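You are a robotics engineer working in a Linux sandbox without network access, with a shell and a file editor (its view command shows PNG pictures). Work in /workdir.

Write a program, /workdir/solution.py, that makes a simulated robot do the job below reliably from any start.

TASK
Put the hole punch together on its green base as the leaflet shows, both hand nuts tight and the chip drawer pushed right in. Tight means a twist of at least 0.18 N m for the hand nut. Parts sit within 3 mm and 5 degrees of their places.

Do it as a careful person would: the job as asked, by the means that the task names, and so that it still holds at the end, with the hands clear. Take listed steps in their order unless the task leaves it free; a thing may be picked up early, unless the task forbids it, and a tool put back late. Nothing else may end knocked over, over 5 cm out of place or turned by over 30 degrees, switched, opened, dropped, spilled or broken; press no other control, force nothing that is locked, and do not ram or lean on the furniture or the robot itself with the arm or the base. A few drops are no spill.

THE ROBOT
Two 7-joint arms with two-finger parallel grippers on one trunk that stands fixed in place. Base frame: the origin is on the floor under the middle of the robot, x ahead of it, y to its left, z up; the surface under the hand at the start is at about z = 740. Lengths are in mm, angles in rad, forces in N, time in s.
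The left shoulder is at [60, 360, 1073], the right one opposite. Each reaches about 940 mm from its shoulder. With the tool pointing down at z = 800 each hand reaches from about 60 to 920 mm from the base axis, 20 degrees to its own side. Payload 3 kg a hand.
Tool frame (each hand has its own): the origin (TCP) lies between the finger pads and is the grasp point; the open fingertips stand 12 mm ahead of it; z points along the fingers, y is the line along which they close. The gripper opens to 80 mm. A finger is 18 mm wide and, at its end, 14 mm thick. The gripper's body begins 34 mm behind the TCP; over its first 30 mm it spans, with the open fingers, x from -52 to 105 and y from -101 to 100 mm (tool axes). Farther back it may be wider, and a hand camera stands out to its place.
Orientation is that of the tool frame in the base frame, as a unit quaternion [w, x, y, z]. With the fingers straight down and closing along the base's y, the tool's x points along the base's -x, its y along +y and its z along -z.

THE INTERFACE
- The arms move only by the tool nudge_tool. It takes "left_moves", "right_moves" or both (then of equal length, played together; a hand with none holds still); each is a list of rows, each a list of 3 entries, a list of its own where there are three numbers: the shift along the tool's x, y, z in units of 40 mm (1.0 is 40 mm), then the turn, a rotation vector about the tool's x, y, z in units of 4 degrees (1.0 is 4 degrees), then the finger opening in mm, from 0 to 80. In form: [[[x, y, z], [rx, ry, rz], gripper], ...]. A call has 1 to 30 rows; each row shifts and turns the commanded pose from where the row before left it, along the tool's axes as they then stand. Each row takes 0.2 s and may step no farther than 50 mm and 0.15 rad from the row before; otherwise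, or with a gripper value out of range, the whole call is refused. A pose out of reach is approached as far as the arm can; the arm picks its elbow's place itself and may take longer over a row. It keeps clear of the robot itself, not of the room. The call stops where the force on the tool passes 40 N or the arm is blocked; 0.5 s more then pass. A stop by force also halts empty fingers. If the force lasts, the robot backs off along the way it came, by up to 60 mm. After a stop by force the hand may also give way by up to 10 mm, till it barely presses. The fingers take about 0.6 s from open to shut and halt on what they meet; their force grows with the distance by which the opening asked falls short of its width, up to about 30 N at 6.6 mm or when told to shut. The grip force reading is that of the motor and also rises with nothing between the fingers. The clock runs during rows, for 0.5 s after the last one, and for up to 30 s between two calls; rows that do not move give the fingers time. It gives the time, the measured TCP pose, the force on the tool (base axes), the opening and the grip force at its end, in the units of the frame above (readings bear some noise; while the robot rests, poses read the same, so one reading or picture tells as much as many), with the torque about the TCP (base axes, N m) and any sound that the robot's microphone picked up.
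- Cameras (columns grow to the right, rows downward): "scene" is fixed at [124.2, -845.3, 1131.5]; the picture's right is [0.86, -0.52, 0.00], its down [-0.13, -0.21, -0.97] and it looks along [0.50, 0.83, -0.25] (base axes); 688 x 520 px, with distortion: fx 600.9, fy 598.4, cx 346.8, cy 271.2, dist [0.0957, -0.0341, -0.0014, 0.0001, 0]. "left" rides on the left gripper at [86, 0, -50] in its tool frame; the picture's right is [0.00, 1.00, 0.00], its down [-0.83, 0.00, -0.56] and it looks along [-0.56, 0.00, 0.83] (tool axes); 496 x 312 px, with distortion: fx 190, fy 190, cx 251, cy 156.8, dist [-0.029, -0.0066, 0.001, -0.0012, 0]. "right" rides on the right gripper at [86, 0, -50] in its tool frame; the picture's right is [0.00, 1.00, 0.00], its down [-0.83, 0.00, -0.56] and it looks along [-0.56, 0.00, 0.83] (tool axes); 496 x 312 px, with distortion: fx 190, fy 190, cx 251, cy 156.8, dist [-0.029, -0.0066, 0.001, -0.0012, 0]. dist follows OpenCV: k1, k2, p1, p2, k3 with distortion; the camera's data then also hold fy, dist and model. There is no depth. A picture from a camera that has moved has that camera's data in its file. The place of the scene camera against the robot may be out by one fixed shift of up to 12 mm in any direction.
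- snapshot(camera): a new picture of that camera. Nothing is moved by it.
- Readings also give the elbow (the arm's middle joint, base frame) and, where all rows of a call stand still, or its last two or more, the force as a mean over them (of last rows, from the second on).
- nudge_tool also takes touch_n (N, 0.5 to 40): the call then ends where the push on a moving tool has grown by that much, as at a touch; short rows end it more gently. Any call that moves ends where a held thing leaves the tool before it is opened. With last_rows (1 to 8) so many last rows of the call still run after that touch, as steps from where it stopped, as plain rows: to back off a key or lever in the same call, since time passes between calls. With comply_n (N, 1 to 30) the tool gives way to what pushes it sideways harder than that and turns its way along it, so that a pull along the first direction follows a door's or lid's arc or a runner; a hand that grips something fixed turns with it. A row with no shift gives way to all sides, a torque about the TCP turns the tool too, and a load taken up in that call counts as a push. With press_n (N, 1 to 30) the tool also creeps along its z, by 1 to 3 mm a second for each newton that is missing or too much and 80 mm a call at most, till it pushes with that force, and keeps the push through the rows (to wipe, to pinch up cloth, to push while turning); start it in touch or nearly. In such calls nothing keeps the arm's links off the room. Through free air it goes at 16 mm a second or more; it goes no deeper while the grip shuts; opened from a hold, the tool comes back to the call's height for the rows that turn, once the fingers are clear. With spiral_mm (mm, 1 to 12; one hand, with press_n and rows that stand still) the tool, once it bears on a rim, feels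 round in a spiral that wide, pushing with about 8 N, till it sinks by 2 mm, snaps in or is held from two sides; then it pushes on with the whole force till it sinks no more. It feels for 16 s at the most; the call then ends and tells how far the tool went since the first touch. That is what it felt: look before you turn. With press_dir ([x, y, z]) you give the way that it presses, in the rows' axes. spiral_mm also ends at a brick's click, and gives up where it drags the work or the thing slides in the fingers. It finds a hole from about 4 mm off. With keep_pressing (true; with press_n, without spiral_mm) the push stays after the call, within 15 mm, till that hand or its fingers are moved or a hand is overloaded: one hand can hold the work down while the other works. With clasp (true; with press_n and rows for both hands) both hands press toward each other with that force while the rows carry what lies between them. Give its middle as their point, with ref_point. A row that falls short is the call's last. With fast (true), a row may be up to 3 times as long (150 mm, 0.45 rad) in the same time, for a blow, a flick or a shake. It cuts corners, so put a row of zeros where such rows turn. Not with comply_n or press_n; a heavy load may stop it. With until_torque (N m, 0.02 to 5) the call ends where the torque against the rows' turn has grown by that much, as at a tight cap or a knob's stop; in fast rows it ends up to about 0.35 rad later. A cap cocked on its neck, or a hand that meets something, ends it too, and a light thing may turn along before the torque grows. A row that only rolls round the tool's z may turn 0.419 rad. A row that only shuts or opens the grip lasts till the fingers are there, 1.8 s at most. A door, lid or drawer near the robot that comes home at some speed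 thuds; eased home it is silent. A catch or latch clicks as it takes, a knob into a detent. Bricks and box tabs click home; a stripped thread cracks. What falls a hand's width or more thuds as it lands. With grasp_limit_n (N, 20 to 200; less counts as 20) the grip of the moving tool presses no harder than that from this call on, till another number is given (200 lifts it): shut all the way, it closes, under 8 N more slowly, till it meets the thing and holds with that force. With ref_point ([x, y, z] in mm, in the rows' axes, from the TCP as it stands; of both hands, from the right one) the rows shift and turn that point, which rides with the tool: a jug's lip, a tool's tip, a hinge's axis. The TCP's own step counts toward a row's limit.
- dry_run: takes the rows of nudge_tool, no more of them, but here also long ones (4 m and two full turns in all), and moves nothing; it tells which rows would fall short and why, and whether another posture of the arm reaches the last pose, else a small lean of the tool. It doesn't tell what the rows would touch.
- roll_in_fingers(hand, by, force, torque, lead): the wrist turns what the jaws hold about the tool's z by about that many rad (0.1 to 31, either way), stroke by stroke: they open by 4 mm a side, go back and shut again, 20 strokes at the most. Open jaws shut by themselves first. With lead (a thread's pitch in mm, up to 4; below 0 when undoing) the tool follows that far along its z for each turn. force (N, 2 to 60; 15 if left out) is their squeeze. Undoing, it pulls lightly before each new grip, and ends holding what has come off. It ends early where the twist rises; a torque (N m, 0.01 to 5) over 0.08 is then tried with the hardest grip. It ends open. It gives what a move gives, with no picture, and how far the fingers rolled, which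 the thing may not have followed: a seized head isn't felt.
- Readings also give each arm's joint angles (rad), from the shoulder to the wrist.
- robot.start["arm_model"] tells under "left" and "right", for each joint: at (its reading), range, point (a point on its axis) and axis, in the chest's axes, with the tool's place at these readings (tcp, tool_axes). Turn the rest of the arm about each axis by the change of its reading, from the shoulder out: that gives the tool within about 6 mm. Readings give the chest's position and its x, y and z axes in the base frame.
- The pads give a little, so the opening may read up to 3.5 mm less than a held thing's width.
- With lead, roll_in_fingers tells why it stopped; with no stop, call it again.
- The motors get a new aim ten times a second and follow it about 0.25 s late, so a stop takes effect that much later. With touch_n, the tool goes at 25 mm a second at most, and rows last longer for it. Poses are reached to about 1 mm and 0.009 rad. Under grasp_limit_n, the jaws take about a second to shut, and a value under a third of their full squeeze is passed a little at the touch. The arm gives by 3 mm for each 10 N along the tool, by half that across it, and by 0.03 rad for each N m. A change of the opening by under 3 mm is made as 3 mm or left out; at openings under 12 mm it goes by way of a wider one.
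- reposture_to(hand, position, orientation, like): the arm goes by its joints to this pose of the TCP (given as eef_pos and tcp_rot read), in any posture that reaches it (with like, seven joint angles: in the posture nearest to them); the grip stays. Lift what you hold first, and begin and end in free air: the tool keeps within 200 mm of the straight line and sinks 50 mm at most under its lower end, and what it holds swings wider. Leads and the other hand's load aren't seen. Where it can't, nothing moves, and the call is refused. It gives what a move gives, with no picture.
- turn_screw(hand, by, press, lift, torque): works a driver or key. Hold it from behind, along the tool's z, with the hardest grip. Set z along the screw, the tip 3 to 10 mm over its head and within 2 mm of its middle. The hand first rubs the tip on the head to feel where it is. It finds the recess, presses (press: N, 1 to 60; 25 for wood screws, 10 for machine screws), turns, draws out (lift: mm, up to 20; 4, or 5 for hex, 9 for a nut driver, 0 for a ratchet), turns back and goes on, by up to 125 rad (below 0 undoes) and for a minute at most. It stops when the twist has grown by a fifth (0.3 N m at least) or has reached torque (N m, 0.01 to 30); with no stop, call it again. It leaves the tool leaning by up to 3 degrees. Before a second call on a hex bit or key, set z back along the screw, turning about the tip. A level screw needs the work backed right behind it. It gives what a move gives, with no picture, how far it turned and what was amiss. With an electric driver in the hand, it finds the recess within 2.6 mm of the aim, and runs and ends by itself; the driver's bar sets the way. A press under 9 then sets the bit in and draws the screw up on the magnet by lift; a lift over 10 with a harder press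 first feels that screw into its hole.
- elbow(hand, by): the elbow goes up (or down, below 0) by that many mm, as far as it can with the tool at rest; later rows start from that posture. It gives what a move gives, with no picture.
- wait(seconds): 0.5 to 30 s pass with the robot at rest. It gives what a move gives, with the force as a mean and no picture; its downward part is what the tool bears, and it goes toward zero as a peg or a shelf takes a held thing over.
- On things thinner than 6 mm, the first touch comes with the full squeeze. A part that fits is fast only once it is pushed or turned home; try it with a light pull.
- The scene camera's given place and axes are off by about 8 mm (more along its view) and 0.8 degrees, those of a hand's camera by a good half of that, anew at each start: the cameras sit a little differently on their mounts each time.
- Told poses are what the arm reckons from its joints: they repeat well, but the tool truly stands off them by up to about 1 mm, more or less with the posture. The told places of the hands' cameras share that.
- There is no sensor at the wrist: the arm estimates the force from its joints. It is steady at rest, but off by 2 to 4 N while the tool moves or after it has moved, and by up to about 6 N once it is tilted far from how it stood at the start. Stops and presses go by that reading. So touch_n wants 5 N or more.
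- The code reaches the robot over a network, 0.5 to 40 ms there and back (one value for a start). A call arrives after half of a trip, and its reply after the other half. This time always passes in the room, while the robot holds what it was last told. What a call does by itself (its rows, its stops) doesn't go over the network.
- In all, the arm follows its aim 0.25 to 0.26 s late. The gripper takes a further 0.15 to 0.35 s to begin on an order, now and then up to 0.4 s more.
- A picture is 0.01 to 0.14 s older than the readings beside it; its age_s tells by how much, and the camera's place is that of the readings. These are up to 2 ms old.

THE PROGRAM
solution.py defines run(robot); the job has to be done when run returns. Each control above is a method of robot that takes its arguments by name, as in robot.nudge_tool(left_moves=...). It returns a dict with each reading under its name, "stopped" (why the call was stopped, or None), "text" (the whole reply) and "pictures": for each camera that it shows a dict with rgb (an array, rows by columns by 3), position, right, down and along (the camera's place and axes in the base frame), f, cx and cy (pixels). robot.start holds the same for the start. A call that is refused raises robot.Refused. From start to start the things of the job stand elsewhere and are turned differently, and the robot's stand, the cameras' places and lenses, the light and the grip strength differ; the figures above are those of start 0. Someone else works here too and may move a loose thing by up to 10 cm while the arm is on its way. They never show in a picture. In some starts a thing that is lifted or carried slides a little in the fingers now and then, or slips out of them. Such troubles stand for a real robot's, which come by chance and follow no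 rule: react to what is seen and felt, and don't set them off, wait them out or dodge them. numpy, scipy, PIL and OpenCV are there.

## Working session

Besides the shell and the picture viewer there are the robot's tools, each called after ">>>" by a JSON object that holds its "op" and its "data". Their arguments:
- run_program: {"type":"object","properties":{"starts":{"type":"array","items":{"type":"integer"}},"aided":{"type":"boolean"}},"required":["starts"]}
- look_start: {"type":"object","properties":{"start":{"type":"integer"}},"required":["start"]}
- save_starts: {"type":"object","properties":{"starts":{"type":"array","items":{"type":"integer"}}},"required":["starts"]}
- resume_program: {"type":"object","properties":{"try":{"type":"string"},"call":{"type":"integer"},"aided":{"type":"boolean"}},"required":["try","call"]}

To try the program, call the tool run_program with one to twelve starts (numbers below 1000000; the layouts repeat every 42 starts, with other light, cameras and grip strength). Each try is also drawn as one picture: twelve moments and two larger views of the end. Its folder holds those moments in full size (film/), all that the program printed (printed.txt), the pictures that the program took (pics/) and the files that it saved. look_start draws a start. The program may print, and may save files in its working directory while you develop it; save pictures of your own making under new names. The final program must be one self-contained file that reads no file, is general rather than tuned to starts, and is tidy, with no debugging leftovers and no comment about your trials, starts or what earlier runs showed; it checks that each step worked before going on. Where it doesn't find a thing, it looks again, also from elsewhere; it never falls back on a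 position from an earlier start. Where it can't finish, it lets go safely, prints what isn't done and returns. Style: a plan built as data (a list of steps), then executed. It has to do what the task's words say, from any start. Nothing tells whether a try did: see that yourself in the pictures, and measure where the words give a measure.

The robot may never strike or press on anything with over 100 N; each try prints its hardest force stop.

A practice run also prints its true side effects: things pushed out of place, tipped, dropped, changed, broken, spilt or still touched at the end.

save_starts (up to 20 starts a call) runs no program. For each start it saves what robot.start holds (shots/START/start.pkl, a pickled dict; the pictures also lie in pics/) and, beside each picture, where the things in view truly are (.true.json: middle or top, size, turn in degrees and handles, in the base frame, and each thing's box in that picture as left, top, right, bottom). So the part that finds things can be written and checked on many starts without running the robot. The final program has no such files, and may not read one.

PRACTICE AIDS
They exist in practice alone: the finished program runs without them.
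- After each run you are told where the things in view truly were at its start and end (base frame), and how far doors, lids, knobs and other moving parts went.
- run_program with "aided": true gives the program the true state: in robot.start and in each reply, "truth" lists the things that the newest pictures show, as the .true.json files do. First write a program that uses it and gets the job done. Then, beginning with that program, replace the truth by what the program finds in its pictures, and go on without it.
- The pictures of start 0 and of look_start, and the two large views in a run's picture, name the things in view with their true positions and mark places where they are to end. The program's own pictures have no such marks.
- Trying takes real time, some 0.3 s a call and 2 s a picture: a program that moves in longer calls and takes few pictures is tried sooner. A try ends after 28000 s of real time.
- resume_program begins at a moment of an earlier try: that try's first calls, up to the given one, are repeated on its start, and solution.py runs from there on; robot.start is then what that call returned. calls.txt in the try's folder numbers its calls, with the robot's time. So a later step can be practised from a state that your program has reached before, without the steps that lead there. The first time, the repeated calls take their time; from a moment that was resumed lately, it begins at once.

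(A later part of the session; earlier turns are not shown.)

```bash
cd /workdir; cat src/30_camera.py src/35_hand.py src/40_fit.py
```

```text
# ---------------------------------------------------------------- pictures

# Colours as ranges of the logarithms of red / green, blue / green and brightness, against the table's.
COLOURS = {
    "table": [(-0.04, 0.045), (-0.06, 0.048), (-1.0, 0.5)],
    "green": [(-0.5, -0.15), (-0.08, 0.14), (-2, 0.4)],
    "steel": [(-0.14, 0.05), (0.048, 0.23), (-0.85, 1)],
    "slate": [(-0.14, 0.01), (0.07, 0.25), (-1.5, -0.15)],
    "black": [(-0.13, 0.06), (0.02, 0.23), (-3, -0.25)],
    "red": [(0.28, 1.5), (-0.03, 0.24), (-2, 0.5)],
    "blue": [(-0.6, -0.07), (0.27, 0.9), (-2, 0.5)],
    "yellow": [(-0.08, 0.25), (-1.5, -0.245), (-2, 1)],
    "wood": [(0.075, 0.28), (-0.245, -0.03), (-1.4, 0.4)],
}


def likeness(tint, colour):
    """From 0 to 1: how well each tint goes with a colour."""
    low, high = np.array(COLOURS[colour], np.float32).T
    within = np.minimum(tint - low, high - tint) / np.float32([0.04, 0.04, 0.3])
    return np.clip(0.5 + np.minimum(np.minimum(within[..., 0], within[..., 1]), within[..., 2]), 0, 1)


def tints(rgb):
    logs = np.log(rgb.astype(np.float32) + 6)
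    return np.stack([logs[..., 0] - logs[..., 1], logs[..., 2] - logs[..., 1], logs.mean(axis=-1)], axis=-1)


def commonest(values, widths):
    """The densest spot of a cloud of values."""
    middle = np.median(values, axis=0)
    for scale in (5, 3, 2, 1, 1, 1):
        weights = np.exp(-0.5 * (((values - middle) / (scale * np.array(widths))) ** 2).sum(axis=1)) + 1e-12
        middle = weights @ values / weights.sum()
    return middle


def sample(image, pixels):
    """The image's values at pixels given as rows by columns by 2."""
    return cv2.remap(image, pixels.astype(np.float32), None, cv2.INTER_LINEAR, borderMode=cv2.BORDER_REPLICATE)


class View:
    """One picture of a hand camera, with the pose of the tool that took it."""

    def __init__(self, picture, hand):
        self.hand, self.width, self.told = hand, hand.width, hand.told
        self.raw = picture["rgb"]
        self.lens = np.array([[picture["f"], 0, picture["cx"] - 0.5],
                              [0, picture.get("fy", picture["f"]), picture["cy"] - 0.5], [0, 0, 1]])
        self.distortion = np.array(picture["dist"], float)
        self.maps = {}

    @property
    def rgb(self):
        return cv2.GaussianBlur(self.raw.astype(np.float32), None, 0.6)

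    @property
    def tool(self):
        return self.hand.offset @ self.told

    @property
    def camera(self):
        return self.tool @ self.hand.mount

    def pixels(self, local):
        """The pixels of points in the camera's frame."""
        x, y = local[..., 0], local[..., 1]
        depth = np.maximum(local[..., 2], np.hypot(x, y) / 2)
        x, y = x / depth, y / depth
        k1, k2, p1, p2 = self.distortion[:4].tolist()
        (fx, _, cx), (_, fy, cy) = self.lens[:2].tolist()
        r2 = x * x + y * y
        radial = 1 + k1 * r2 + k2 * r2 * r2
        return np.stack([cx + fx * (x * radial + 2 * p1 * x * y + p2 * (r2 + 2 * x * x)),
                         cy + fy * (y * radial + 2 * p2 * x * y + p1 * (r2 + 2 * y * y))], axis=-1)

    def project(self, points):
        return self.pixels(apply(inverse(self.camera), points))

    def rays(self, pixels):
        flat = cv2.undistortPoints(np.reshape(pixels, (-1, 1, 2)).astype(float), self.lens, self.distortion)[:, 0]
        return unit(np.c_[flat, np.ones(len(flat))] @ self.camera[:3, :3].T)

    def at_height(self, pixels, height):
        rays, eye = self.rays(pixels), self.camera[:3, 3]
        return eye + rays * ((height - eye[2]) / np.minimum(rays[:, 2], -1e-3))[:, None]

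    def tints(self):
        """Each pixel's tint against that of the table around it."""
        tint = (tints(self.rgb) - self.hand.table_tint).astype(np.float32)
        coarse = np.ascontiguousarray(tint[2::4, 2::4])
        bare = likeness(coarse, "table")[..., None] ** 2 * self.open_pixels()[2::4, 2::4, None]
        around = cv2.GaussianBlur(np.dstack([coarse * bare, bare]), None, 8)
        return tint - cv2.resize(around[..., :3] / (around[..., 3:] + 0.08), tint.shape[1::-1])

    def likeness(self, colour, pixels):
        """From 0 to 1: how well the picture goes with a colour at these pixels."""
        return sample(self.colours()[colour], pixels) / np.float32(255)

    def colours(self):
        if "colours" not in self.maps:
            tint = self.tints()
            self.maps["colours"] = {colour: np.uint8(255.9 * likeness(tint, colour)) for colour in COLOURS}
        return self.maps["colours"]

    def shades(self):
        """Brightness, two colour differences and the likeness to steel: edges are looked for in these."""
        if "shades" not in self.maps:
            red, blue, light = self.hand.table_tint
            balanced = self.rgb / np.exp(light + np.array([red, 0, blue]) - (red + blue) / 3)
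            mixed = balanced @ [[0.33, 1.5, 0], [0.33, -1.5, -1.5], [0.33, 0, 1.5]]
            steel = cv2.GaussianBlur(self.colours()["steel"] / 1020, None, 0.7)
            self.maps["shades"] = np.dstack([mixed, steel]).astype(np.float32)
        return self.maps["shades"]

    def open_pixels(self):
        """1 where the picture shows the room, 0 at its border and on the gripper."""
        if "open" not in self.maps:
            to_camera = inverse(self.hand.mount)
            mask = np.zeros(self.raw.shape[:2], np.float32)
            mask[2:min(len(mask) - 2, int(self.pixels(apply(to_camera, [19, 70, -34]))[1])), 2:-2] = 1
            for side, sections in itertools.product((-1, 1), itertools.pairwise(FINGER_SECTIONS)):
                corners = [(x, side * (self.width / 2 + y), z) for z, depth, *ys in sections for x in (-depth, depth) for y in ys]
                outline = cv2.convexHull(self.pixels(apply(to_camera, corners)).astype(np.float32))
                cv2.fillConvexPoly(mask, np.round(outline).astype(np.int32), 0)
            self.maps["open"] = cv2.erode(mask, np.ones((3, 3)))
        return self.maps["open"]

    def shows(self, pixels):
        return sample(self.open_pixels(), pixels.reshape(len(pixels), -1, 2)).reshape(pixels.shape[:-1]) > 0.5


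# z, half the depth, and from where to where a finger stands out beyond half the opening
FINGER_SECTIONS = [(11.2, 9, 0.5, 14), (-5.5, 9, 0.5, 16), (-23, 11, 9, 27), (-38, 11, 0, 27)]


# ---------------------------------------------------------------- hands

def rows_for(step, opening):
    """The fewest rows that make this step of the tool."""
    way, turn = step[:3, 3].round(3), turn_vector(step).round(3)
    most = 8.2 if way.any() or turn[:2].any() else 23
    count = int(max(1, np.ceil(np.linalg.norm(way) / 48), np.ceil(np.linalg.norm(turn) / most)))
    return [[(apply(spin(turn, -done / count), way) / count / 40).tolist(), (turn / count / 4).tolist(), float(opening)]
            for done in range(count)]


class Hand:
    """One arm with its gripper and camera. Its load is what it holds, in the tool's frame."""

    def __init__(self, robot, side):
        start = robot.start
        self.robot, self.side = robot, side
        self.arm = Kinematics(start["arm_model"][side], pose_of(start["chest position"], start["chest axes"]))
        self.offset, self.opening, self.load, self.misses = np.eye(4), 80.0, None, []
        self.read(start)
        picture = start["pictures"][side]
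        self.mount = self.told_mount = inverse(self.told) @ pose_of(picture["position"], [picture[k] for k in ("right", "down", "along")])
        self.learn_table([View(picture, self)])

    @property
    def pose(self):
        return self.offset @ self.told

    def learn_table(self, views):
        upper = np.concatenate([tints(view.rgb[:200:4, ::4]).reshape(-1, 3) for view in views])
        self.table_tint = commonest(upper, [0.02, 0.02, 0.3])

    def read(self, reply):
        w, x, y, z = reply[self.side + "_tcp_rot"]
        self.told = pose_of(reply[self.side + "_eef_pos"], Rotation.from_quat([x, y, z, w]).as_matrix().T)
        self.joints = np.array(reply[self.side + "_joint angles"])
        self.width = reply[self.side + "_width"]
        self.force = np.array(reply[self.side + "_wrist_force"])  #D
        self.torque = np.array(reply[self.side + "_ft_torque"])  #D
        self.stopped = reply["stopped"] or ""
        if self.load and (self.width < 2 or "left the tool" in self.stopped):
            note("LOST", self.load.kind.name, self.pose[:3, 3], self.width, self.stopped[:80])  #D
            self.load = None

    def follow(self, path, openings=None, **options):
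        """Runs through these poses; tells whether nothing stopped the hand."""
        legs = zip([self.pose, *path], path, openings or itertools.repeat(self.opening))
        rows = [row for start, end, opening in legs for row in rows_for(inverse(start) @ end, opening)]
        for first in range(0, len(rows), 30):
            self.read(self.robot.nudge_tool(**{self.side + "_moves": rows[first:first + 30]}, **options))
            if self.stopped:
                return False
        return True

    def slide(self, target, stride=40.0, **options):
        return self.follow(interpolate(self.pose, target, stride), **options)

    def ease(self, target):
        """A small correction, made by way of a little hop because the joints stick."""
        self.follow([shift(z=4) @ target, target, target])

    def feel_in(self, inward):
        """Presses gently that way and circles until the load sinks into its hole."""
        self.follow([self.pose], press_n=7, spiral_mm=3, press_dir=(inward @ self.pose[:3, :3]).tolist())

    def twist(self, degrees, torque, pitch):
        """Turns what lies between the fingers down its thread; tells whether it took that torque."""
        self.read(self.robot.roll_in_fingers(hand=self.side, by=np.radians(degrees).item(), force=40, torque=torque, lead=pitch))
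        return "torque asked for" in self.stopped

    def roll_to(self, pose):
        """Opens, and only then rolls to the heading of that pose."""
        self.follow([self.pose, self.pose @ spin(Z, wrapped(heading(self.pose) - heading(pose)))])

    def rise(self, height):
        return self.slide(shift(z=height) @ self.pose, 15)

    def grip(self, opening):
        self.opening = opening
        self.follow([self.pose])

    def reposture(self, target, joints):
        x, y, z, w = Rotation.from_matrix(target[:3, :3]).as_quat()
        try:
            self.read(self.robot.reposture_to(hand=self.side, position=target[:3, 3].tolist(),
                                              orientation=[w, x, y, z], like=joints.tolist()))
        except self.robot.Refused:
            return False
        return not self.stopped

    def look(self):
        return View(self.robot.snapshot(camera=self.side)["pictures"][self.side], self)


# ---------------------------------------------------------------- fitting shapes to pictures

class Outline:
    """A thing's visible outline in one view, with the edges that the picture has near it."""

    def __init__(self, view, kind, pose, blockers, reach):
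        self.view = view
        eye = view.camera[:3, 3]
        points, tangents, first, second = kind.edges.transpose(1, 0, 2)
        toward = unit(apply(inverse(pose), eye) - points)
        facing = [(normals * toward).sum(axis=1) > 0 for normals in (first, second)]
        keep = np.flatnonzero(np.where(kind.rim, facing[1], facing[0] != facing[1]))
        outward = unit(np.cross(tangents, toward))
        outward *= np.sign((outward * (first + second * ~kind.rim[:, None])).sum(axis=1, keepdims=True))
        pixels = view.project(apply(pose, points))
        keep = keep[view.shows(pixels)[keep]]
        lifted = apply(pose, (points + 0.6 * np.where(kind.rim[:, None], second, outward))[keep])
        keep = keep[~(blockers.crossed(lifted, eye) | Solids([(pose, kind.solids)]).crossed(lifted, eye))]
        self.points, self.anchors, self.kept = points[keep], pixels[keep], keep
        if not len(keep):
            return
        along, across = (view.project(apply(pose, self.points + 0.2 * d[keep])) - self.anchors for d in (tangents, outward))
        along = unit(along)
        self.normals = unit(across - along * (across * along).sum(axis=1, keepdims=True))
        self.find_edges(along, kind.edge_colours[keep], reach)

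    def find_edges(self, along, colours, reach):
        """Along each normal: where the picture has edges, and how much each looks like the thing's own."""
        steps = np.arange(-reach - 2, reach + 2.1, 0.5)
        lines = self.anchors[:, None] + steps[:, None] * self.normals[:, None]
        shades = sum(sample(self.view.shades(), lines + side * along[:, None]) for side in (-0.8, 0, 0.8)) / 3
        slope = np.linalg.norm(shades[:, 2:] - shades[:, :-2], axis=2)
        before, peak, after = slope[:, 2:-4], slope[:, 3:-3], slope[:, 4:-2]
        self.offsets = steps[4:-4] + 0.25 * np.clip((before - after) / (before - 2 * peak + after - 1e-9), -1, 1)
        contrast = peak / (shades[:, 4:-4, 0] + 0.3)
        own = np.zeros(lines.shape[:2])
        for colour in set(colours):
            own[colours == colour] = self.view.likeness(colour, lines[colours == colour])
        inside, outside = np.maximum(own[:, :-8], own[:, 1:-7]), own[:, 8:]
        self.strengths = ((peak > before) & (peak >= after)) * contrast ** 2 / (contrast ** 2 + 0.05 ** 2)
        self.strengths *= (0.1 + 0.9 * inside) * (1 - 0.6 * outside) * self.view.shows(lines[:, 4:-4])

    def shifts(self, in_camera):
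        """How far each outline point moves along its normal with the thing at another pose."""
        return ((self.view.pixels(apply(in_camera, self.points)) - self.anchors) * self.normals).sum(axis=1)

    def pull(self, shifts, blur):
        """The way from each outline point to the edges near it, and the trust in it."""
        gaps = self.offsets - shifts[:, None]
        weights = self.strengths * np.exp(-0.5 * (gaps / blur) ** 2)
        sharpened = weights ** 2
        return (sharpened * gaps).sum(axis=1) / (sharpened.sum(axis=1) + 1e-9), weights.max(axis=1)


def nudged(pose, change, about=(0, 0, 0)):
    """The pose shifted by change[:3] and turned by change[3:] about one of its own points."""
    centre = apply(pose, about)
    return shift(*(centre + change[:3])) @ spin(change[3:6]) @ shift(*-centre) @ pose


def settle(trace, spread, reaches):
    """The values that lay outlines best on their edges, and the share of the outlines that lies on edges.

    trace(values, reach) gives pairs of an outline and a function that tells, for any values,
    the pose of its thing in its camera. The values stay within about their spread.
    """
    spread = np.array(spread, float)
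    values, probes = np.zeros(len(spread)), 0.01 * np.eye(len(spread))[spread > 0]
    for reach in reaches:
        traced = [(outline, pose) for outline, pose in trace(values, reach) if len(outline.points)]
        if not traced:
            return values, 0.0
        slopes = np.concatenate([np.transpose([outline.shifts(pose(values + probe)) - outline.shifts(pose(values))
                                               for probe in probes]) for outline, pose in traced]) / 0.01
        for blur in np.geomspace(reach / 2, max(0.6, reach / 6), 5):
            gaps, trust = np.hstack([outline.pull(outline.shifts(pose(values)), blur) for outline, pose in traced])
            weighted, stiffness = slopes.T * trust / blur ** 2, spread[spread > 0] ** -2
            values[spread > 0] += np.linalg.solve(weighted @ slopes + np.diag(stiffness),
                                                  weighted @ gaps - stiffness * values[spread > 0])
    return values, trust.mean()


def fit(thing, views, others, spread, reaches=(6, 3, 2), frame=None):
    """The thing moved to where the views show it; the spread counts in a frame, or else about its middle."""
    blockers = solids_of(others)
    frame = shift(*thing.middle) if frame is None else frame

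    def pose(values):
        return frame @ nudged(np.eye(4), values) @ inverse(frame) @ thing.pose

    def trace(values, reach):
        return [(Outline(view, thing.kind, pose(values), blockers, reach),
                 lambda v, back=inverse(view.camera): back @ pose(v)) for view in views]

    values, support = settle(trace, spread, reaches)
    return Thing(thing.kind, pose(values), support)


def calibrate(base, views):
    """Finds the base, each camera's place on its gripper and each arm's offset, all at once.

    The base ties the views together; the finger pads, fully open, tie the camera to the tool.
    """
    hands = list(dict.fromkeys(view.hand for view in views))
    nothing = solids_of([])
    pad_views = []
    for hand in hands:
        own = [view for view in views if view.hand is hand]
        pad_views.append(copy.copy(own[0]))
        pad_views[-1].raw = np.mean([view.raw for view in own], axis=0)
        pad_views[-1].maps = {"open": np.ones(own[0].raw.shape[:2], np.float32)}

    def mounting(values, hand):
        change = values[6 + 9 * hands.index(hand):][:9]
        return shift(*change[6:]), hand.told_mount @ nudged(np.eye(4), change)

    def base_in_camera(values, view):
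        offset, mount = mounting(values, view.hand)
        return inverse(offset @ view.told @ mount) @ nudged(base.pose, values)

    def adopt(values):
        for hand in hands:
            hand.offset, hand.mount = mounting(values, hand)
        for view in views:
            view.maps.pop("open", None)

    def trace(values, reach):
        adopt(values)
        traced = [(Outline(view, BASE, nudged(base.pose, values), nothing, reach),
                   lambda v, view=view: base_in_camera(v, view)) for view in views]
        return traced + [(Outline(view, PADS, view.tool, nothing, reach),
                          lambda v, view=view: inverse(mounting(v, view.hand)[1])) for view in pad_views if reach < 10]

    spread = [20, 20, 0, 0, 0, 10] + [5, 5, 10, 0.7, 0.7, 0.7, 0.35, 0.35, 0.35] * len(hands)
    values, support = settle(trace, spread, (16, 10, 6, 6, 3, 2))
    adopt(values)
    return Thing(BASE, nudged(base.pose, values), support)
```

```bash
cd /workdir; cat src/45_find.py src/50_room.py
```

```text
# ---------------------------------------------------------------- finding things

class Area:
    """A level grid over a part of the table; rows run along x, columns along y."""

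    def __init__(self, low, high, step=2.0):
        self.low, self.high, self.step = np.array(low[:2], float), np.array(high[:2], float), step
        self.grid = np.mgrid[low[0]:high[0]:step, low[1]:high[1]:step, 0:1][..., 0].transpose(1, 2, 0).copy()

    def level(self, height):
        return self.grid + height * Z

    def cells(self, points):
        return np.round((points[..., :2] - self.low) / self.step).astype(np.int32)

    def cover(self, image, points, value):
        """Paints the convex hull of the points."""
        cv2.fillConvexPoly(image, cv2.convexHull(np.ascontiguousarray(self.cells(points)[:, ::-1])), value)

    def seen(self, view, colour, height, known):
        """How well each cell at that height goes with the colour in a view, and what the view's word weighs."""
        eye = view.camera[:3, 3]
        local = apply(inverse(view.camera), self.level(height)).astype(np.float32)
        pixels = view.pixels(local)
        weight = sample(view.open_pixels(), pixels)
        for thing in known:
            for solid in thing.kind.solids:
                corners = apply(thing.pose, solid.corners)
                if corners[:, 2].max() > height:
                    corners[:, 2] = corners[:, 2].clip(height, eye[2] - 10)
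                    self.cover(weight, eye + (corners - eye) * (eye[2] - height) / (eye[2] - corners[:, 2:]), 0)
        nearness = 200 / np.sqrt(local[..., 0] ** 2 + local[..., 1] ** 2 + local[..., 2] ** 2)
        return view.likeness(colour, pixels), weight * nearness ** 3

    def blend(self, views, colour, height, known):
        shares, weights = np.array([self.seen(view, colour, height, known) for view in views]).transpose(1, 0, 2, 3)
        return (shares * weights).sum(axis=0) / (weights.sum(axis=0) + 0.02)


def resting(kind, tilt, lift):
    """The pose of a thing that rests with its middle over the origin."""
    pose = spin(X, tilt) @ shift(*-kind.middle)
    return shift(0, 0, TABLE + lift + kind.fringe - apply(pose, kind.points)[:, 2].min()) @ pose


def guesses(kind, views, area, known, count, lifts):
    """The poses at which the kind's cross-section goes best with the colours seen from above."""
    area = Area(area.low, area.high, 4.0 if kind.radius > 50 else 2.0)
    found, span = [], area.step * np.ceil(kind.radius / area.step + 3)
    around = Area([-span, -span], [span + 1, span + 1], area.step)
    for tilt, lift in itertools.product(kind.lies, lifts):
        rest = resting(kind, tilt, lift)
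        top = min(apply(rest, kind.solids[0].corners)[:, 2].max(), TABLE + lift + 46)
        height = apply(rest, kind.middle)[2] - 1.5 if tilt % 180 else top - 2
        shares = area.blend(views, kind.colour, height, known)
        yaws = [0] if kind.round and tilt % 180 == 0 else range(0, 360, 6 if kind.radius > 50 else 12)
        best, best_yaw = np.zeros_like(shares), np.zeros_like(shares)
        for yaw in yaws:
            gaps = Solids([(spin(Z, yaw) @ rest, kind.solids)]).gaps(around.level(height).reshape(-1, 3))
            inside, ring = gaps < 0, (gaps > 1) & (gaps < 3 * area.step)
            stencil = np.float32(inside / inside.sum() - ring / ring.sum()).reshape(around.grid.shape[:2])
            scores = signal.fftconvolve(shares, stencil[::-1, ::-1], "same")
            best_yaw[scores > best] = yaw
            best = np.maximum(best, scores)
        peaks = (best > 0.22) & (best == ndimage.maximum_filter(best, int(kind.radius / area.step) | 1))
        found += [(score, shift(*place) @ spin(Z, yaw) @ rest)
                  for score, place, yaw in zip(best[peaks], area.grid[peaks], best_yaw[peaks])]
    return [Thing(kind, pose) for _, pose in sorted(found, key=lambda guess: -guess[0])[:count]]


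def visible_points(thing, view, others):
    """The pixels of those of the thing's inner points that a view shows, and their share of all."""
    points = apply(thing.pose, thing.kind.core)
    pixels = view.project(points)
    shown = view.shows(pixels) & ~others.crossed(points, view.camera[:3, 3])
    return pixels[shown], shown.mean()


def best_views(thing, views, others, count=4):
    blockers = solids_of(others)
    merits = np.array([visible_points(thing, view, blockers)[1] ** 2 / np.linalg.norm(thing.middle - view.camera[:3, 3])
                       for view in views])
    return [views[i] for i in np.argsort(-merits)[:count] if merits[i] > 0.25 * merits.max()]


def colour_fill(thing, views, others):
    """The share of the thing's place that has its colour; less where it is hardly seen."""
    blockers, filled, weights = solids_of(others), 0.0, 0.2
    for view in views:
        pixels, share = visible_points(thing, view, blockers)
        weight = share * (200 / np.linalg.norm(thing.middle - view.camera[:3, 3])) ** 2
        if share:
            filled += weight * view.likeness(thing.kind.colour, pixels[None]).mean()
            weights += weight
    return filled / weights


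def neighbours(thing, things):
    return [other for other in things if other is not thing
            and np.linalg.norm(other.middle - thing.middle) < other.kind.radius + thing.kind.radius + 70]


def confirm(guess, views, known, spread=(4, 4, 2, 4, 4, 5), reaches=(8, 5, 3, 2)):
    """The guess fitted to the best views; its support then tells both edges and colour."""
    others = neighbours(guess, known)
    thing = fit(guess, best_views(guess, views, others), others, spread, reaches)
    thing.support *= colour_fill(thing, views, others) ** 2
    return thing


def likelier(expected, free):
    """The fit that keeps to what is expected, unless the free one is clearly the better."""
    return free if free.support > 1.25 * expected.support + 0.05 else expected


def rested(thing, views, known):
    """The thing fitted anew as it would rest on a level top, if it is about there or has nothing else to rest on."""
    kind, axis, points = thing.kind, thing.pose[:3, 2], apply(thing.pose, thing.kind.points)
    alone = kind.round and solids_of(neighbours(thing, known)).gaps(points).min() > 6
    tilt = min(kind.lies, key=lambda tilt: abs(tilt - thing.tilt))
    height = min((apply(resting(kind, tilt, lift), kind.middle)[2] for lift in ([0] if alone else kind.lifts)),
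                 key=lambda height: abs(height - thing.middle[2]))
    if not alone and (abs(tilt - thing.tilt) > 10 or not -7 < thing.middle[2] - height < 5):
        return thing
    turn = turn_vector(swing(axis, apply(spin(unit(np.cross(Z, axis)), tilt), Z) if tilt % 180 else Z * np.sign(axis[2])))
    level = Thing(kind, nudged(thing.pose, np.r_[0, 0, height - thing.middle[2], turn], kind.middle))
    level = confirm(level, views, known, (2, 2, 0.1, 0.05, 0.05, 3), (5, 3, 2))
    return level if alone or points[:, 2].min() < TABLE - 2 else likelier(level, thing)


def clashes(thing, things, share=0.15):
    return (solids_of(neighbours(thing, things)).gaps(apply(thing.pose, thing.kind.core)) < 0).mean() > share


def variants(guess, views, known):
    """Those of the guess and its lookalikes that have room and about the right colour, and are worth a fit."""
    kind, others = guess.kind, neighbours(guess, known)
    things = [Thing(kind, guess.pose @ turn) for turn in (np.eye(4), *kind.lookalikes)]
    fills = np.array([0 if clashes(thing, others, 0.25) else colour_fill(thing, views, others) for thing in things])
    least, most = (0.5, 2 if guess.tilt < 45 else 1) if kind is PIN else (0.35, 5)
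    return [things[i] for i in np.argsort(-fills)[:most] if fills[i] > least]


def credit(thing, known):
    """The thing's support, lessened where it would reach into the table or be a nut on its rim.

    That of a pin is also lessened on its tip with nothing to lean on, and among edges of its own colour.
    """
    points = apply(thing.pose, thing.kind.points)
    unlikely = points[:, 2].min() < TABLE - 3.5 or thing.kind is NUT and thing.tilt > 45
    support = thing.support * (0.6 if unlikely else 1)
    if thing.kind is not PIN:
        return support
    alike = [other for other in known if other.kind is not PIN and other.kind.colour == PIN.colour]
    propped = thing.tilt > 45 or solids_of([other for other in known if other not in alike]).gaps(points).min() < 4
    return support * (1 - 0.75 * (solids_of(alike).gaps(points) < 9).mean()) * (1 if propped else 0.3)


def search(kind, views, area, known, count, lifts):
    """Up to so many things of a kind that aren't known yet, the best supported first."""
    found = []
    for guess in guesses(kind, views, area, known, 100 if kind is PIN else 3 * count + 5, lifts):
        sure = [thing for thing in found if credit(thing, known) > (0.25 if kind is PIN else 0.45)]
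        if len(sure) >= count:
            break
        tried, found = found + [confirm(variant, views, known) for variant in variants(guess, views, known + sure)], []
        for thing in sorted(tried, key=lambda thing: -credit(thing, known)):
            if thing.support > 0.05 and not clashes(thing, known + found):
                found.append(thing)
    found = [rested(thing, views, known) for thing in found[:count]]
    return [Thing(kind, thing.pose, credit(thing, known)) for thing in found]


def find_clutter(views, area, known):
    """Stand-ins for the larger things on the table that are no part of the punch.

    Those that reach the back of the area are taken for leaflets on their stands, the others for loaded trays.
    """
    bare = np.zeros(area.grid.shape[:2], np.float32)
    for view in views:
        share, weight = area.seen(view, "table", TABLE, [])
        bare = np.maximum(bare, cv2.blur(share * (weight > 0.03), (3, 3)))
    for thing in known:
        for solid in thing.kind.solids:
            area.cover(bare, apply(thing.pose, solid.corners), 1)
    covered = ndimage.binary_opening(bare < 0.6, np.ones((11, 11)))
    covered |= ndimage.binary_closing(covered, np.ones((9, 9)))
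    labels, count = ndimage.label(covered)
    clutter = []
    for region in (labels == label for label in range(1, count + 1)):
        points = area.grid[region][:, :2]
        if region[-1].any():
            columns = np.flatnonzero(region.any(axis=0))
            front = area.grid[region.argmax(axis=0)[columns], columns]
            nearest = front[front[:, 0] <= np.percentile(front[:, 0], 60), :2]
            line = cv2.fitLine(np.float32(nearest), cv2.DIST_L1, 0, 0.01, 0.01)[:, 0]
            pose = shift(*line[2:], TABLE) @ spin(Z, bearing(line) % 180 - 180)
            local = apply(inverse(pose), front)
            ends = local[np.abs(local[:, 1]) < 20, 0]
            sides = ends.min() - 4, ends.max() + 4
            sheet, lip = box(sides, (0, 340), (-100, 5), "steel"), box(sides, (-3, 30), (0, 16), "steel")
            sheet.pose = spin(X, 55) @ sheet.pose
            clutter.append(Thing(Kind("leaflet", [sheet, lip], pitch=30), pose))
        elif len(points) * area.step ** 2 > 1500:
            middle, size, yaw = cv2.minAreaRect(np.float32(points))
            tiers = [box(*np.outer(np.maximum(np.array(size) - inset, 10), [-0.5, 0.5]), (0, height), "steel")
                     for inset, height in ((6, 8), (44, 33))]
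            clutter.append(Thing(Kind("tray", tiers, pitch=30), shift(*middle, TABLE) @ spin(Z, yaw)))
    return clutter


# ---------------------------------------------------------------- room to move

def skin(solids, pitch):
    """Points on the faces of these solids."""
    points = np.concatenate([solid.filling(pitch) for solid in solids])
    return points[Solids([(np.eye(4), solids)]).gaps(points) > -0.1]


BODY = skin([box((-21, 21), (-103, 103), (-47, -33)), box((-33, 33), (-103, 103), (-110, -47)),
             box((-54, -28), (-20, 20), (-83, -45)), box((77, 113), (-20, 20), (-86, -45)),
             box((30, 95), (-12, 12), (-135, -72)), rod(0, 0, 100, (-170, -110))], 7)
FINGER = skin([box((-9.5, 9.5), (0, 15.5), (-4, 12)), box((-10, 10), (0, 21), (-13, -4)),
               box((-11, 11), (0, 27), (-36, -13))], 2.5)
BALL = unit(skin([box((-1, 1), (-1, 1), (-1, 1))], 0.6))


def fingers(opening):
    finger = FINGER + Y * opening / 2
    return np.concatenate([finger, finger * [1, -1, 1]])


def spread_over(poses, points):
    return points @ poses[:, :3, :3].transpose(0, 2, 1) + poses[:, None, :3, 3]


def forearms(arm, joints):
    """Points on the wrist and the forearm, for each posture."""
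    points = arm.forward(joints)[1]
    elbow, wrist = points[:, None, 3], points[:, None, 5]
    return np.concatenate([wrist + share * (elbow - wrist) + radius * BALL
                           for share, radius in ((0, 80), (0.2, 75), (0.45, 60), (0.7, 60))], axis=1)


class Relief:
    """The height of what stands on the table, widened by each of the margins."""
    LOW, SIZE = np.array([200, -800]), np.array([1000, 1600])

    def __init__(self, things):
        self.tops = np.zeros((*self.SIZE, len(MARGINS)), np.float32)
        for thing in things:
            corner, tops = thing.tops
            low, high = np.maximum(corner - self.LOW, 0), np.minimum(corner - self.LOW + tops.shape[:2], self.SIZE)
            if (high > low).all():
                window = self.tops[low[0]:high[0], low[1]:high[1]]
                skip = low - corner + self.LOW
                np.maximum(window, tops[skip[0]:, skip[1]:][:len(window), :window.shape[1]], out=window)

    def shortfall(self, points):
        """For each set of points and each margin: how far the set would have to rise to be clear."""
        cells = (points[..., :2] - self.LOW + 0.5).astype(int).clip(0, self.SIZE - 1)
        return (self.tops[cells[..., 0], cells[..., 1]] - np.float32(points[..., 2:] - TABLE)).max(axis=-2)

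    def room(self, points):
        """For each set of points: how many of the margins it keeps."""
        return (self.shortfall(points) < 0).sum(axis=-1)

    def clearings(self, points):
        """For each set of points: its least level distance from anything that stands on the table."""
        free = ndimage.distance_transform_edt(self.tops[::4, ::4, 1] <= 0) * 4
        cells = ((points[..., :2] - self.LOW) / 4 + 0.5).astype(int).clip(0, np.array(free.shape) - 1)
        return free[cells[..., 0], cells[..., 1]].min(axis=-1)


def arch(start, end, points, relief, winding=0):
    """A path from start to end that takes the tool's points over everything in between."""
    line = np.array([start, *interpolate(start, end, 35, winding)])
    level = (line[:, 2, 3] + relief.shortfall(spread_over(line, points))[:, -1]).max() + 12
    line[:, 2, 3] = line[:, 2, 3].clip(level)
    return [*interpolate(start, line[0], 35), *line, line[-1], *interpolate(line[-1], end, 25), end]
```

```bash
cd /workdir; cat src/55_plan.py src/60_steps.py
```

```text
# ---------------------------------------------------------------- ways to take and give

@dataclass
class Grip:
    """A family of ways to hold a part that lies with a certain tilt.

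    The pads' lowest corner reaches past the anchor by the bite. In each list the first is the best.
    Its use is to "fit" the part, to "lift" it to a better place only, or to "drag" it a little way.
    """
    kind: Kind
    tilt: float
    use: str
    anchors: list
    width: float
    bites: tuple
    yaws: tuple
    pitches: tuple = (0, 15, -15, 30, -30)
    cost: float = 0.0


def either(*values):
    """Each of the values with either sign."""
    return list(dict.fromkeys(sign * value for value in values for sign in (1, -1)))


def askew(yaws, *angles):
    return [yaw + angle for angle in either(*angles) for yaw in yaws]


ALONG, ACROSS = (90, 270), (0, 180)
GRIPS = [
    Grip(DIE, 0, "fit", [(x, 0, 6) for x in either(0, 10, 20)], 44, (9, 4.7), ACROSS),
    Grip(DIE, 0, "drag", [(x, 0, 6) for x in either(40, 70, 80)], 44, (9, 4.7), ACROSS, either(0, 15)),
    Grip(SPACER, 0, "fit", [(0, 0, 5)], 20, (8, 3.9), (90,)),
    Grip(GUIDE, 0, "fit", [(0, 0, 18)], 44, (5.8,), ACROSS, (0,)),
    Grip(GUIDE, 0, "drag", [(x, 0, 18) for x in either(75)], 44, (5.8,), ACROSS, (0,)),
    Grip(NUT, 0, "fit", [(0, 0, 16)], 30, (10, 6, 3.5), (90,)),
    Grip(NUT, 90, "lift", [(0, 0, 8)], 30, (10, 6), (270,), (45, 35, 15, 0)),
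    Grip(NUT, 90, "lift", [(0, 0, 8)], 17, (4, -4), (0,), cost=2),
    Grip(SPRING, 0, "fit", [(0, 0, 26)], 12, (12, 7), (90,)),
    Grip(SPRING, 0, "lift", [(0, y, 26) for y in either(5, 7.5)], 12, (14, 7), (90,), cost=1),
    Grip(SPRING, 90, "fit", [(0, 0, 21)], 12, (4.3, 3), (270,), (35, 42, 28, 50)),
    Grip(SPRING, 90, "lift", [(0, 0, z) for z in (13, 21, 5, 27, -1, 30, -4)], 12, (4.3, 3), (270,), either(0, 15, 30, 45)),
    Grip(SPRING, 90, "lift", [(x, 0, 13) for x in either(0, 5, 8, 11)], 26, (4.3,), (0,), either(0, 15, 28), cost=1),
    Grip(SPRING, 90, "lift", [(x, 0, 13) for x in either(0, 8, 11)], 28, (4.3,), either(12), either(0, 15, 28), cost=3),
    Grip(SPRING, 90, "lift", [(0, 0, z) for z in (13, 19, 7)], 24, (4.3,), askew((270,), 22, 45), either(0, 15, 30), cost=4),
    Grip(PIN, 0, "fit", [(0, 0, 49)], 14, (12, 7), (90,)),
    Grip(PIN, 90, "fit", [(0, 0, 44.5)], 14, (5.5, 4), ALONG, (35, 42, 28, 50, 21)),
    Grip(PIN, 90, "lift", [(0, 0, z) for z in (44.5, 40, 50)], 14, (5.5, 4, 2), ALONG),
    Grip(PIN, 90, "lift", [(0, 0, z) for z in (27, 20, 12)], 6, (3.6, 2.3, 1.2), ALONG, cost=1),
    Grip(PIN, 90, "lift", [(0, 0, 44.5)], 17, (5.5, 4), askew(ALONG, 18, 36), either(0, 15, 30), cost=2),
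    Grip(PIN, 90, "lift", [(x, 0, 24.5) for x in either(0, 4)], 50, (4.2, 3), ACROSS, either(0, 15), cost=3),
    Grip(PIN, 90, "lift", [(x, 0, 24.5) for x in either(0, 3)], 51, (4.2, 3), askew(ACROSS, 9, 18), either(0, 15), cost=4),
    Grip(PIN, 90, "lift", [(x, 7, 44.5) for x in either(0, 4, 7, 10)], 9, (4, 7, 10), ACROSS, either(0, 14, 28), cost=3),
    Grip(PIN, 90, "lift", [(x, 7, 44.5) for x in either(4, 7, 10)], 11, (4, 7, 10), askew(ACROSS, 10), either(0, 14, 28), cost=5),
    Grip(PIN, 180, "lift", [(0, 0, 44.5)], 14, (3.5,), (90,), either(42)),
    Grip(BAR, 0, "fit", [(0, 0, 38)], 35, (20, 14), range(0, 360, 30)),
    Grip(DRAWER, 0, "fit", [(0, -33, 16), (0, -37, 16)], 24, (13.5,), ALONG),
]
TURNS = np.array([spin(Z, yaw) for yaw in range(0, 360, 15)])
PLAYS = {6.0: 0.0, 4.0: 0.8, 2.5: 2.5}
PLAYS_TO_LET_GO = {**PLAYS, 1.4: 3.5}
ROOM_COSTS = np.array([np.inf, 7, 3, 1, 0, 0])


@dataclass
class Hold:
    """Where the tool is in the frame of the part."""
    tool: np.ndarray
    width: float
    cost: float
    use: str


@dataclass
class Stance:
    """A hand at one end of a transfer; 'choice' tells which of the offered poses it is."""
    hand: Hand
    tool: np.ndarray
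    joints: np.ndarray
    opening: float
    cost: float
    choice: int


@dataclass
class Transfer:
    thing: Thing
    hold: Hold
    take: Stance
    give: Stance
    goal: np.ndarray


def squared(thing):
    """The thing stood straight if it nearly is; a lying round thing is rolled until its x is level."""
    axis, pose = thing.pose[:3, 2], thing.pose
    if thing.tilt < (5 if thing.kind.round else 1.5):
        pose = nudged(pose, np.r_[0, 0, 0, turn_vector(swing(axis, Z))], thing.kind.middle)
    elif thing.kind.round and 45 < thing.tilt < 135:
        across = unit(np.cross(Z, axis))
        pose = pose_of(pose[:3, 3], [across, np.cross(axis, across), axis])
    return Thing(thing.kind, pose, thing.support)


def rolls_of(thing):
    """The poses that are all the same to a round thing that stands, or to one that lies and has like ends."""
    if thing.kind.round and not 45 < thing.tilt < 135:
        return thing.pose @ TURNS
    ends = [thing.pose, thing.pose @ shift(*2 * thing.kind.middle) @ spin(Y, 180)]
    return np.array(ends[:2 if thing.kind in (SPRING, NUT) else 1])


def between_pads(points, width):
    """Whether these points in the tool's frame give both pads enough to bear on."""
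    across = points[(np.abs(points[:, 0]) < 8) & (points[:, 2] < 11), 1]
    return len(across) > 3 and min(across.max(), -across.min()) > 0.3 * width - 1


@functools.cache
def holds(kind, lie, uses):
    """The holds for these uses on a part that lies with that tilt, the cheapest first."""
    tilt = 90 * round(lie / 90)
    upward = spin(X, -lie if tilt == 90 else tilt)
    own, found = Solids([(np.eye(4), kind.solids)]), []
    for grip in (grip for grip in GRIPS if grip.kind is kind and grip.tilt == tilt and grip.use in uses):
        for anchor, bite, yaw, pitch in itertools.product(grip.anchors, grip.bites, grip.yaws, grip.pitches):
            corner = 12 * np.cos(np.radians(pitch)) + 9.5 * abs(np.sin(np.radians(pitch)))
            tool = shift(*anchor) @ upward @ spin(Z, yaw) @ shift(z=corner - bite) @ spin(Y, pitch) @ DOWN
            cost = grip.anchors.index(anchor) / 2 + 2 * grip.bites.index(bite) + abs(pitch - grip.pitches[0]) / 12
            if (grip.use != "lift" or between_pads(apply(inverse(tool), kind.points), grip.width)) \
                    and own.gaps(apply(tool, fingers(grip.width + 6))).min() > 0.4:
                found.append(Hold(tool, grip.width, grip.cost + cost, grip.use))
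    return sorted(found, key=lambda hold: hold.cost)


def stances(hands, tools, width, relief, plays=PLAYS):
    """For each hand that can stand at one of these poses: its best stance. Where it has missed before costs more."""
    choices = np.flatnonzero(tools[:, 2, 2] < -0.42)
    room = np.full(len(choices), len(MARGINS))
    for points in (fingers(width), BODY):
        room = np.minimum(room, relief.room(spread_over(tools[choices], points)))
        choices, room = choices[room > 0], room[room > 0]
    costs = np.array([cost + ROOM_COSTS[np.minimum(room, relief.room(spread_over(tools[choices], fingers(width + 2 * play))))]
                      for play, cost in plays.items()])
    usable = np.isfinite(costs.min(axis=0))
    choices, costs, best = choices[usable], costs[:, usable], {}
    for hand in hands if len(choices) else ():
        joints, slack = hand.arm.postures(tools[choices])
        arms = forearms(hand.arm, joints)
        across = -np.sign(hand.arm.shoulder[1]) * arms[:, :len(BALL), 1].mean(axis=1)
        totals = costs.min(axis=0) + 9 * (0.5 - slack).clip(0) + (across / 100).clip(0) + 0.3 * np.abs(joints[:, 4])
        for miss in hand.misses:
            totals += 4 * (np.abs(tools[choices] - miss) < [0.4, 0.4, 0.4, 12]).all(axis=(1, 2))
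        totals[(slack < 0.08) | (across > 260) | (relief.room(arms) < len(MARGINS) - 1)] = np.inf
        i = totals.argmin()
        if np.isfinite(totals[i]):
            opening = width + 2 * list(plays)[costs[:, i].argmin()]
            best[hand] = Stance(hand, tools[choices[i]], joints[i], opening, totals[i], choices[i])
    return best


def letting_go(goals, kind, hold, height=0.0):
    """The tool's poses for leaving a part at these goals: high enough to keep the fingers off the ground."""
    tools = goals @ hold.tool
    ground = spread_over(goals, kind.points)[..., 2].min(axis=1)
    lowest = spread_over(tools, fingers(hold.width)[fingers(0)[:, 2] > 11])[..., 2].min(axis=1)
    tools[:, 2, 3] += np.maximum(height, ground + 1.2 - lowest)
    return tools


def transfer(hands, thing, goals, relief, uses, height=0.0):
    """The cheapest way to take the thing to one of the goals, if there is any."""
    thing, best = squared(thing), None
    poses = rolls_of(thing)
    for hold in holds(thing.kind, round(thing.tilt), uses):
        if hold.cost + 0.7 > cost_of(best):
            break
        takes = stances(hands, poses @ hold.tool, hold.width, relief)
        if not takes:
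            continue
        gives = stances(takes, letting_go(goals, thing.kind, hold, height), hold.width, relief, PLAYS_TO_LET_GO)
        ways = [Transfer(Thing(thing.kind, poses[takes[hand].choice]), hold, takes[hand], give, goals[give.choice])
                for hand, give in gives.items()]
        best = min([best, *ways], key=cost_of)
    return best


def cost_of(way):
    return way.hold.cost + way.take.cost + way.give.cost if way else 99.0


def free_places(kind, tilt, base, relief):
    """Resting poses on bare table in front of the base and beside it, the most open and handy first."""
    rest = resting(kind, tilt, 0)
    rests = rest[None] if kind.round and not tilt else TURNS[::2] @ rest
    spots = apply(base.pose, np.mgrid[-300:301:25, -250:1:25, 0:1].reshape(3, -1).T)[:, :2]
    places = np.concatenate([shift(*spot) @ rests for spot in spots])
    clearings = relief.clearings(spread_over(places, kind.core[:60]))
    merits = np.minimum(clearings, 55) - 0.15 * np.linalg.norm(places[:, :2, 3] - [480, 0], axis=1)
    order = np.argsort(-merits)
    return places[order[clearings[order] > 20]]


def lift_aside(hands, thing, tilt, base, relief, onward):
    """A transfer to a free place, and its cost together with that of going onward from there.

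    The hand cannot quite stand a lying thing up on the table, so it leaves it to tip the last bit by itself.
    """
    places = free_places(thing.kind, tilt, base, relief)
    best, upright = (np.inf, None), thing.kind.round and not tilt
    radius = thing.kind.solids[0].half[0]
    tip = 0.45 * bearing([thing.kind.middle[2], radius]) if thing.tilt > 45 else 0
    turns = TURNS @ shift(y=-radius) @ spin(X, tip) @ shift(y=radius)
    for _ in range(6):
        way = len(places) and transfer(hands, thing, places[0] @ turns if upright else places[:30], relief, ("fit", "lift"))
        if not way:
            break
        later = onward(Thing(thing.kind, way.goal))
        best = min(best, (cost_of(way) + later, way), key=lambda pair: pair[0])
        if later < 3.5:
            break
        turned = np.linalg.norm(turn_vector(places @ inverse(way.goal)), axis=1) > 40
        places = places[(np.linalg.norm(places[:, :3, 3] - way.goal[:3, 3], axis=1) > 90) | turned & (not upright)]
    return best


def drag_aside(hands, thing, relief, onward):
    """A short level shift of the thing, and its cost together with that of going onward from there."""
    best = np.inf, None
    for x, y in ((0, 25), (0, -25), (0, 45), (0, -45), (60, 0), (-60, 0)):
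        passed = np.array([thing.pose @ shift(x * share, y * share) for share in (0.3, 0.65, 1)])
        if relief.room(spread_over(passed, thing.kind.points) + 3 * Z).min() > 0:
            way = transfer(hands, thing, passed[-1:], relief, ("drag",))
            if way:
                best = min(best, (cost_of(way) + onward(Thing(thing.kind, way.goal)) + 3, way), key=lambda pair: pair[0])
    return best


# ---------------------------------------------------------------- the leaflet

@dataclass
class Step:
    """One step of the plan. Seats are places in the frame of the base.

    A part comes in along 'way', lined up with the part 'on'. It first meets that part 'mouth' short of its
    seat, where it must be within 'play' of its line. The rim of its tightest hole lies 'rim' beyond the mouth.
    It gets so many tries for each grip and is pushed with 'force' (N) at most. The hand needs room to let go
    'drop' short of the seat, and goes on by 'reserve' in case the part lies deeper in the fingers than it seems.
    Without 'by_sight' the picture taken at the mouth is too poor for more than telling a large slide in the fingers.
    """
    words: str
    action: str
    kind: Kind = None
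    seats: tuple = ()
    on: Kind = BASE
    mouth: float = 0.0
    rim: float = 0.0
    drop: float = 0.0
    reserve: float = 0.0
    play: float = 0.6
    way: tuple = (0, 0, -1)
    tries: int = 2
    force: float = 8.0
    by_sight: bool = True


PLAN = [
    Step("find the base and the parts", "survey"),
    Step("lay the die plate over the studs", "fit", DIE, [(0, 0, 28)], mouth=42),
    Step("drop a spacer on each stud", "fit", SPACER, [(x, y, 34) for x, y in STUDS], mouth=36),
    Step("move parts away that the punch would shut in", "make_room"),
    Step("set the guide block on the spacers", "fit", GUIDE, [(0, 0, 39)], mouth=31),
    Step("start a hand nut on each stud", "fit", NUT, [(x, y, 64) for x, y in STUDS], mouth=6),
    Step("turn both hand nuts tight", "tighten", NUT, [(x, y, 57) for x, y in STUDS]),
    Step("stand a spring in each counterbore", "fit", SPRING, [(x, y, 53) for x, y in ROW], GUIDE, mouth=4, tries=1),
    Step("put a pin through each spring", "fit", PIN, [(x, y, 39) for x, y in ROW], GUIDE, mouth=40,
         rim=26, drop=10, reserve=4, tries=1, by_sight=False),
    Step("slip the press bar over the posts", "fit", BAR, [(0, -10, 88)], GUIDE, mouth=21),
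    Step("start the chip drawer in its slot", "fit", DRAWER, [(0, -52, 2.1)],
         mouth=40, play=0.8, way=(0, 1, 0), tries=1, force=14, by_sight=False),
    Step("push the chip drawer right in", "push_home", DRAWER, [(0, -22, 2)]),
]
FITTING = {step.kind: step for step in PLAN if step.action == "fit"}
STOCK = {BOARD: 1, DIE: 1, GUIDE: 1, REST: 1, BAR: 1, DRAWER: 1, NUT: 2, SPACER: 2, SPRING: 4, PIN: 4}


def kinds_before(kind):
    return list(itertools.takewhile(lambda other: other is not kind, FITTING))


class Unfinished(Exception):
    """The job cannot go on."""


class Bench:
    """What stands on the table, and the choice of the next thing to move."""

    def __init__(self, hands):
        self.hands, self.base = hands, None
        self.things, self.seated = [], []

    def loose(self, *kinds):
        return [thing for thing in self.things if thing.kind in (kinds or FITTING) and thing not in self.seated]

    def without(self, *things):
        return [thing for thing in self.things if thing not in things]

    def replace(self, old, new):
        self.things = self.without(old) + ([new] if new else [])
        self.seated = [thing for thing in self.seated if thing is not old]

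    def enter_seated(self, old, kind, seat):
        self.replace(old, Thing(kind, seat))
        self.seated.append(self.things[-1])

    def doubted(self, thing):
        """Whether the hands have missed a loose thing so often that it may be something else."""
        misses = [miss for hand in self.hands for miss in hand.misses if np.linalg.norm(miss[:3, 3] - thing.middle) < 35]
        return len(misses) > 1 and thing in self.loose()

    def seats(self, step):
        return [self.base.pose @ shift(*seat) for seat in step.seats]

    def free_seats(self, step):
        taken = [thing.pose for thing in self.seated if thing.kind is step.kind]
        return [seat for seat in self.seats(step) if all(abs((inverse(seat) @ pose)[0, 3]) > 10 for pose in taken)]

    def fitting(self, thing, relief):
        """The best way to put the thing straight into a free seat. Inner seats go first, for their room."""
        step = FITTING[thing.kind]
        seats = self.free_seats(step) or self.seats(step)
        innermost = min(distance(seat, self.base.pose) for seat in seats)
        goals = [rolls_of(Thing(step.kind, seat)) for seat in seats if distance(seat, self.base.pose) < innermost + 1]
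        return transfer(self.hands, thing, np.concatenate(goals), relief, ("fit",), step.drop)

    def at_its_turn(self, thing):
        """The relief as it will be when the thing is to be fitted."""
        earlier = kinds_before(thing.kind)
        built = [Thing(kind, seat) for kind in earlier for seat in self.free_seats(FITTING[kind])]
        return Relief(self.without(*self.loose(*earlier, thing.kind)) + built)

    def moving_aside(self, thing, others, freeing=None):
        """The best way to bring the thing to a place from which it can be fitted, and the cost of it all.

        With 'freeing' it must also leave room to take that other thing.
        """
        relief, later = Relief(others), self.at_its_turn(thing)

        def onward(moved):
            blocked = freeing and not self.can_take(freeing, [other for other in others if other is not freeing] + [moved])
            return cost_of(self.fitting(moved, later)) + 99 * bool(blocked)

        options = []
        for tilt in [tilt for tilt in thing.kind.lies if tilt == thing.kind.lies[0] or tilt == 90]:
            options.append(lift_aside(self.hands, thing, tilt, self.base, relief, onward))
            if options[-1][0] < 25:
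                return options[-1]
        return min(*options, drag_aside(self.hands, thing, relief, onward), key=lambda pair: pair[0])

    def can_take(self, thing, others):
        thing, relief = squared(thing), Relief(others)
        return any(stances(self.hands, rolls_of(thing) @ hold.tool, hold.width, relief)
                   for hold in holds(thing.kind, round(thing.tilt), ("fit", "lift")))

    def next_move(self, step):
        """What to move next for this step. Parts that have fallen on the punch go first."""
        strays = [thing for thing in self.loose() if not self.doubted(thing)
                  and (np.abs(apply(inverse(self.base.pose), thing.middle)[:2]) < BASE.solids[0].half[:2]).all()]
        return strays and self.best_move(strays, step) or self.best_move(self.loose(step.kind), step)

    def best_move(self, parts, step):
        """One of these parts, or one that is in its way; how to move it; and whether that fits it."""
        ways = [part.kind is step.kind and self.fitting(part, Relief(self.without(part))) for part in parts]
        options = [(cost_of(way), part, way, True) for part, way in zip(parts, ways)]
        for part in parts if min(map(cost_of, ways)) > 8 else ():
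            cost, way = self.moving_aside(part, self.without(part))
            options.append((cost + 3, part, way, False))
            for other in neighbours(part, self.loose()) if min(option[0] for option in options) > 12 else ():
                if self.can_take(part, self.without(part, other)) and not self.can_take(part, self.without(part)):
                    cost, way = self.moving_aside(other, self.without(other), freeing=part)
                    options.append((cost + 6, other, way, False))
        cost, *best = min(options, key=lambda option: option[0])
        return best if cost < 99 else None

    def early_move(self, part):
        """A way to move the part aside now, if it would be hard to take once the punch has grown."""
        later = cost_of(self.fitting(part, self.at_its_turn(part)))
        cost, way = self.moving_aside(part, self.without(part)) if later > 6 else (0, None)
        return way if cost + 3 < later else None
```

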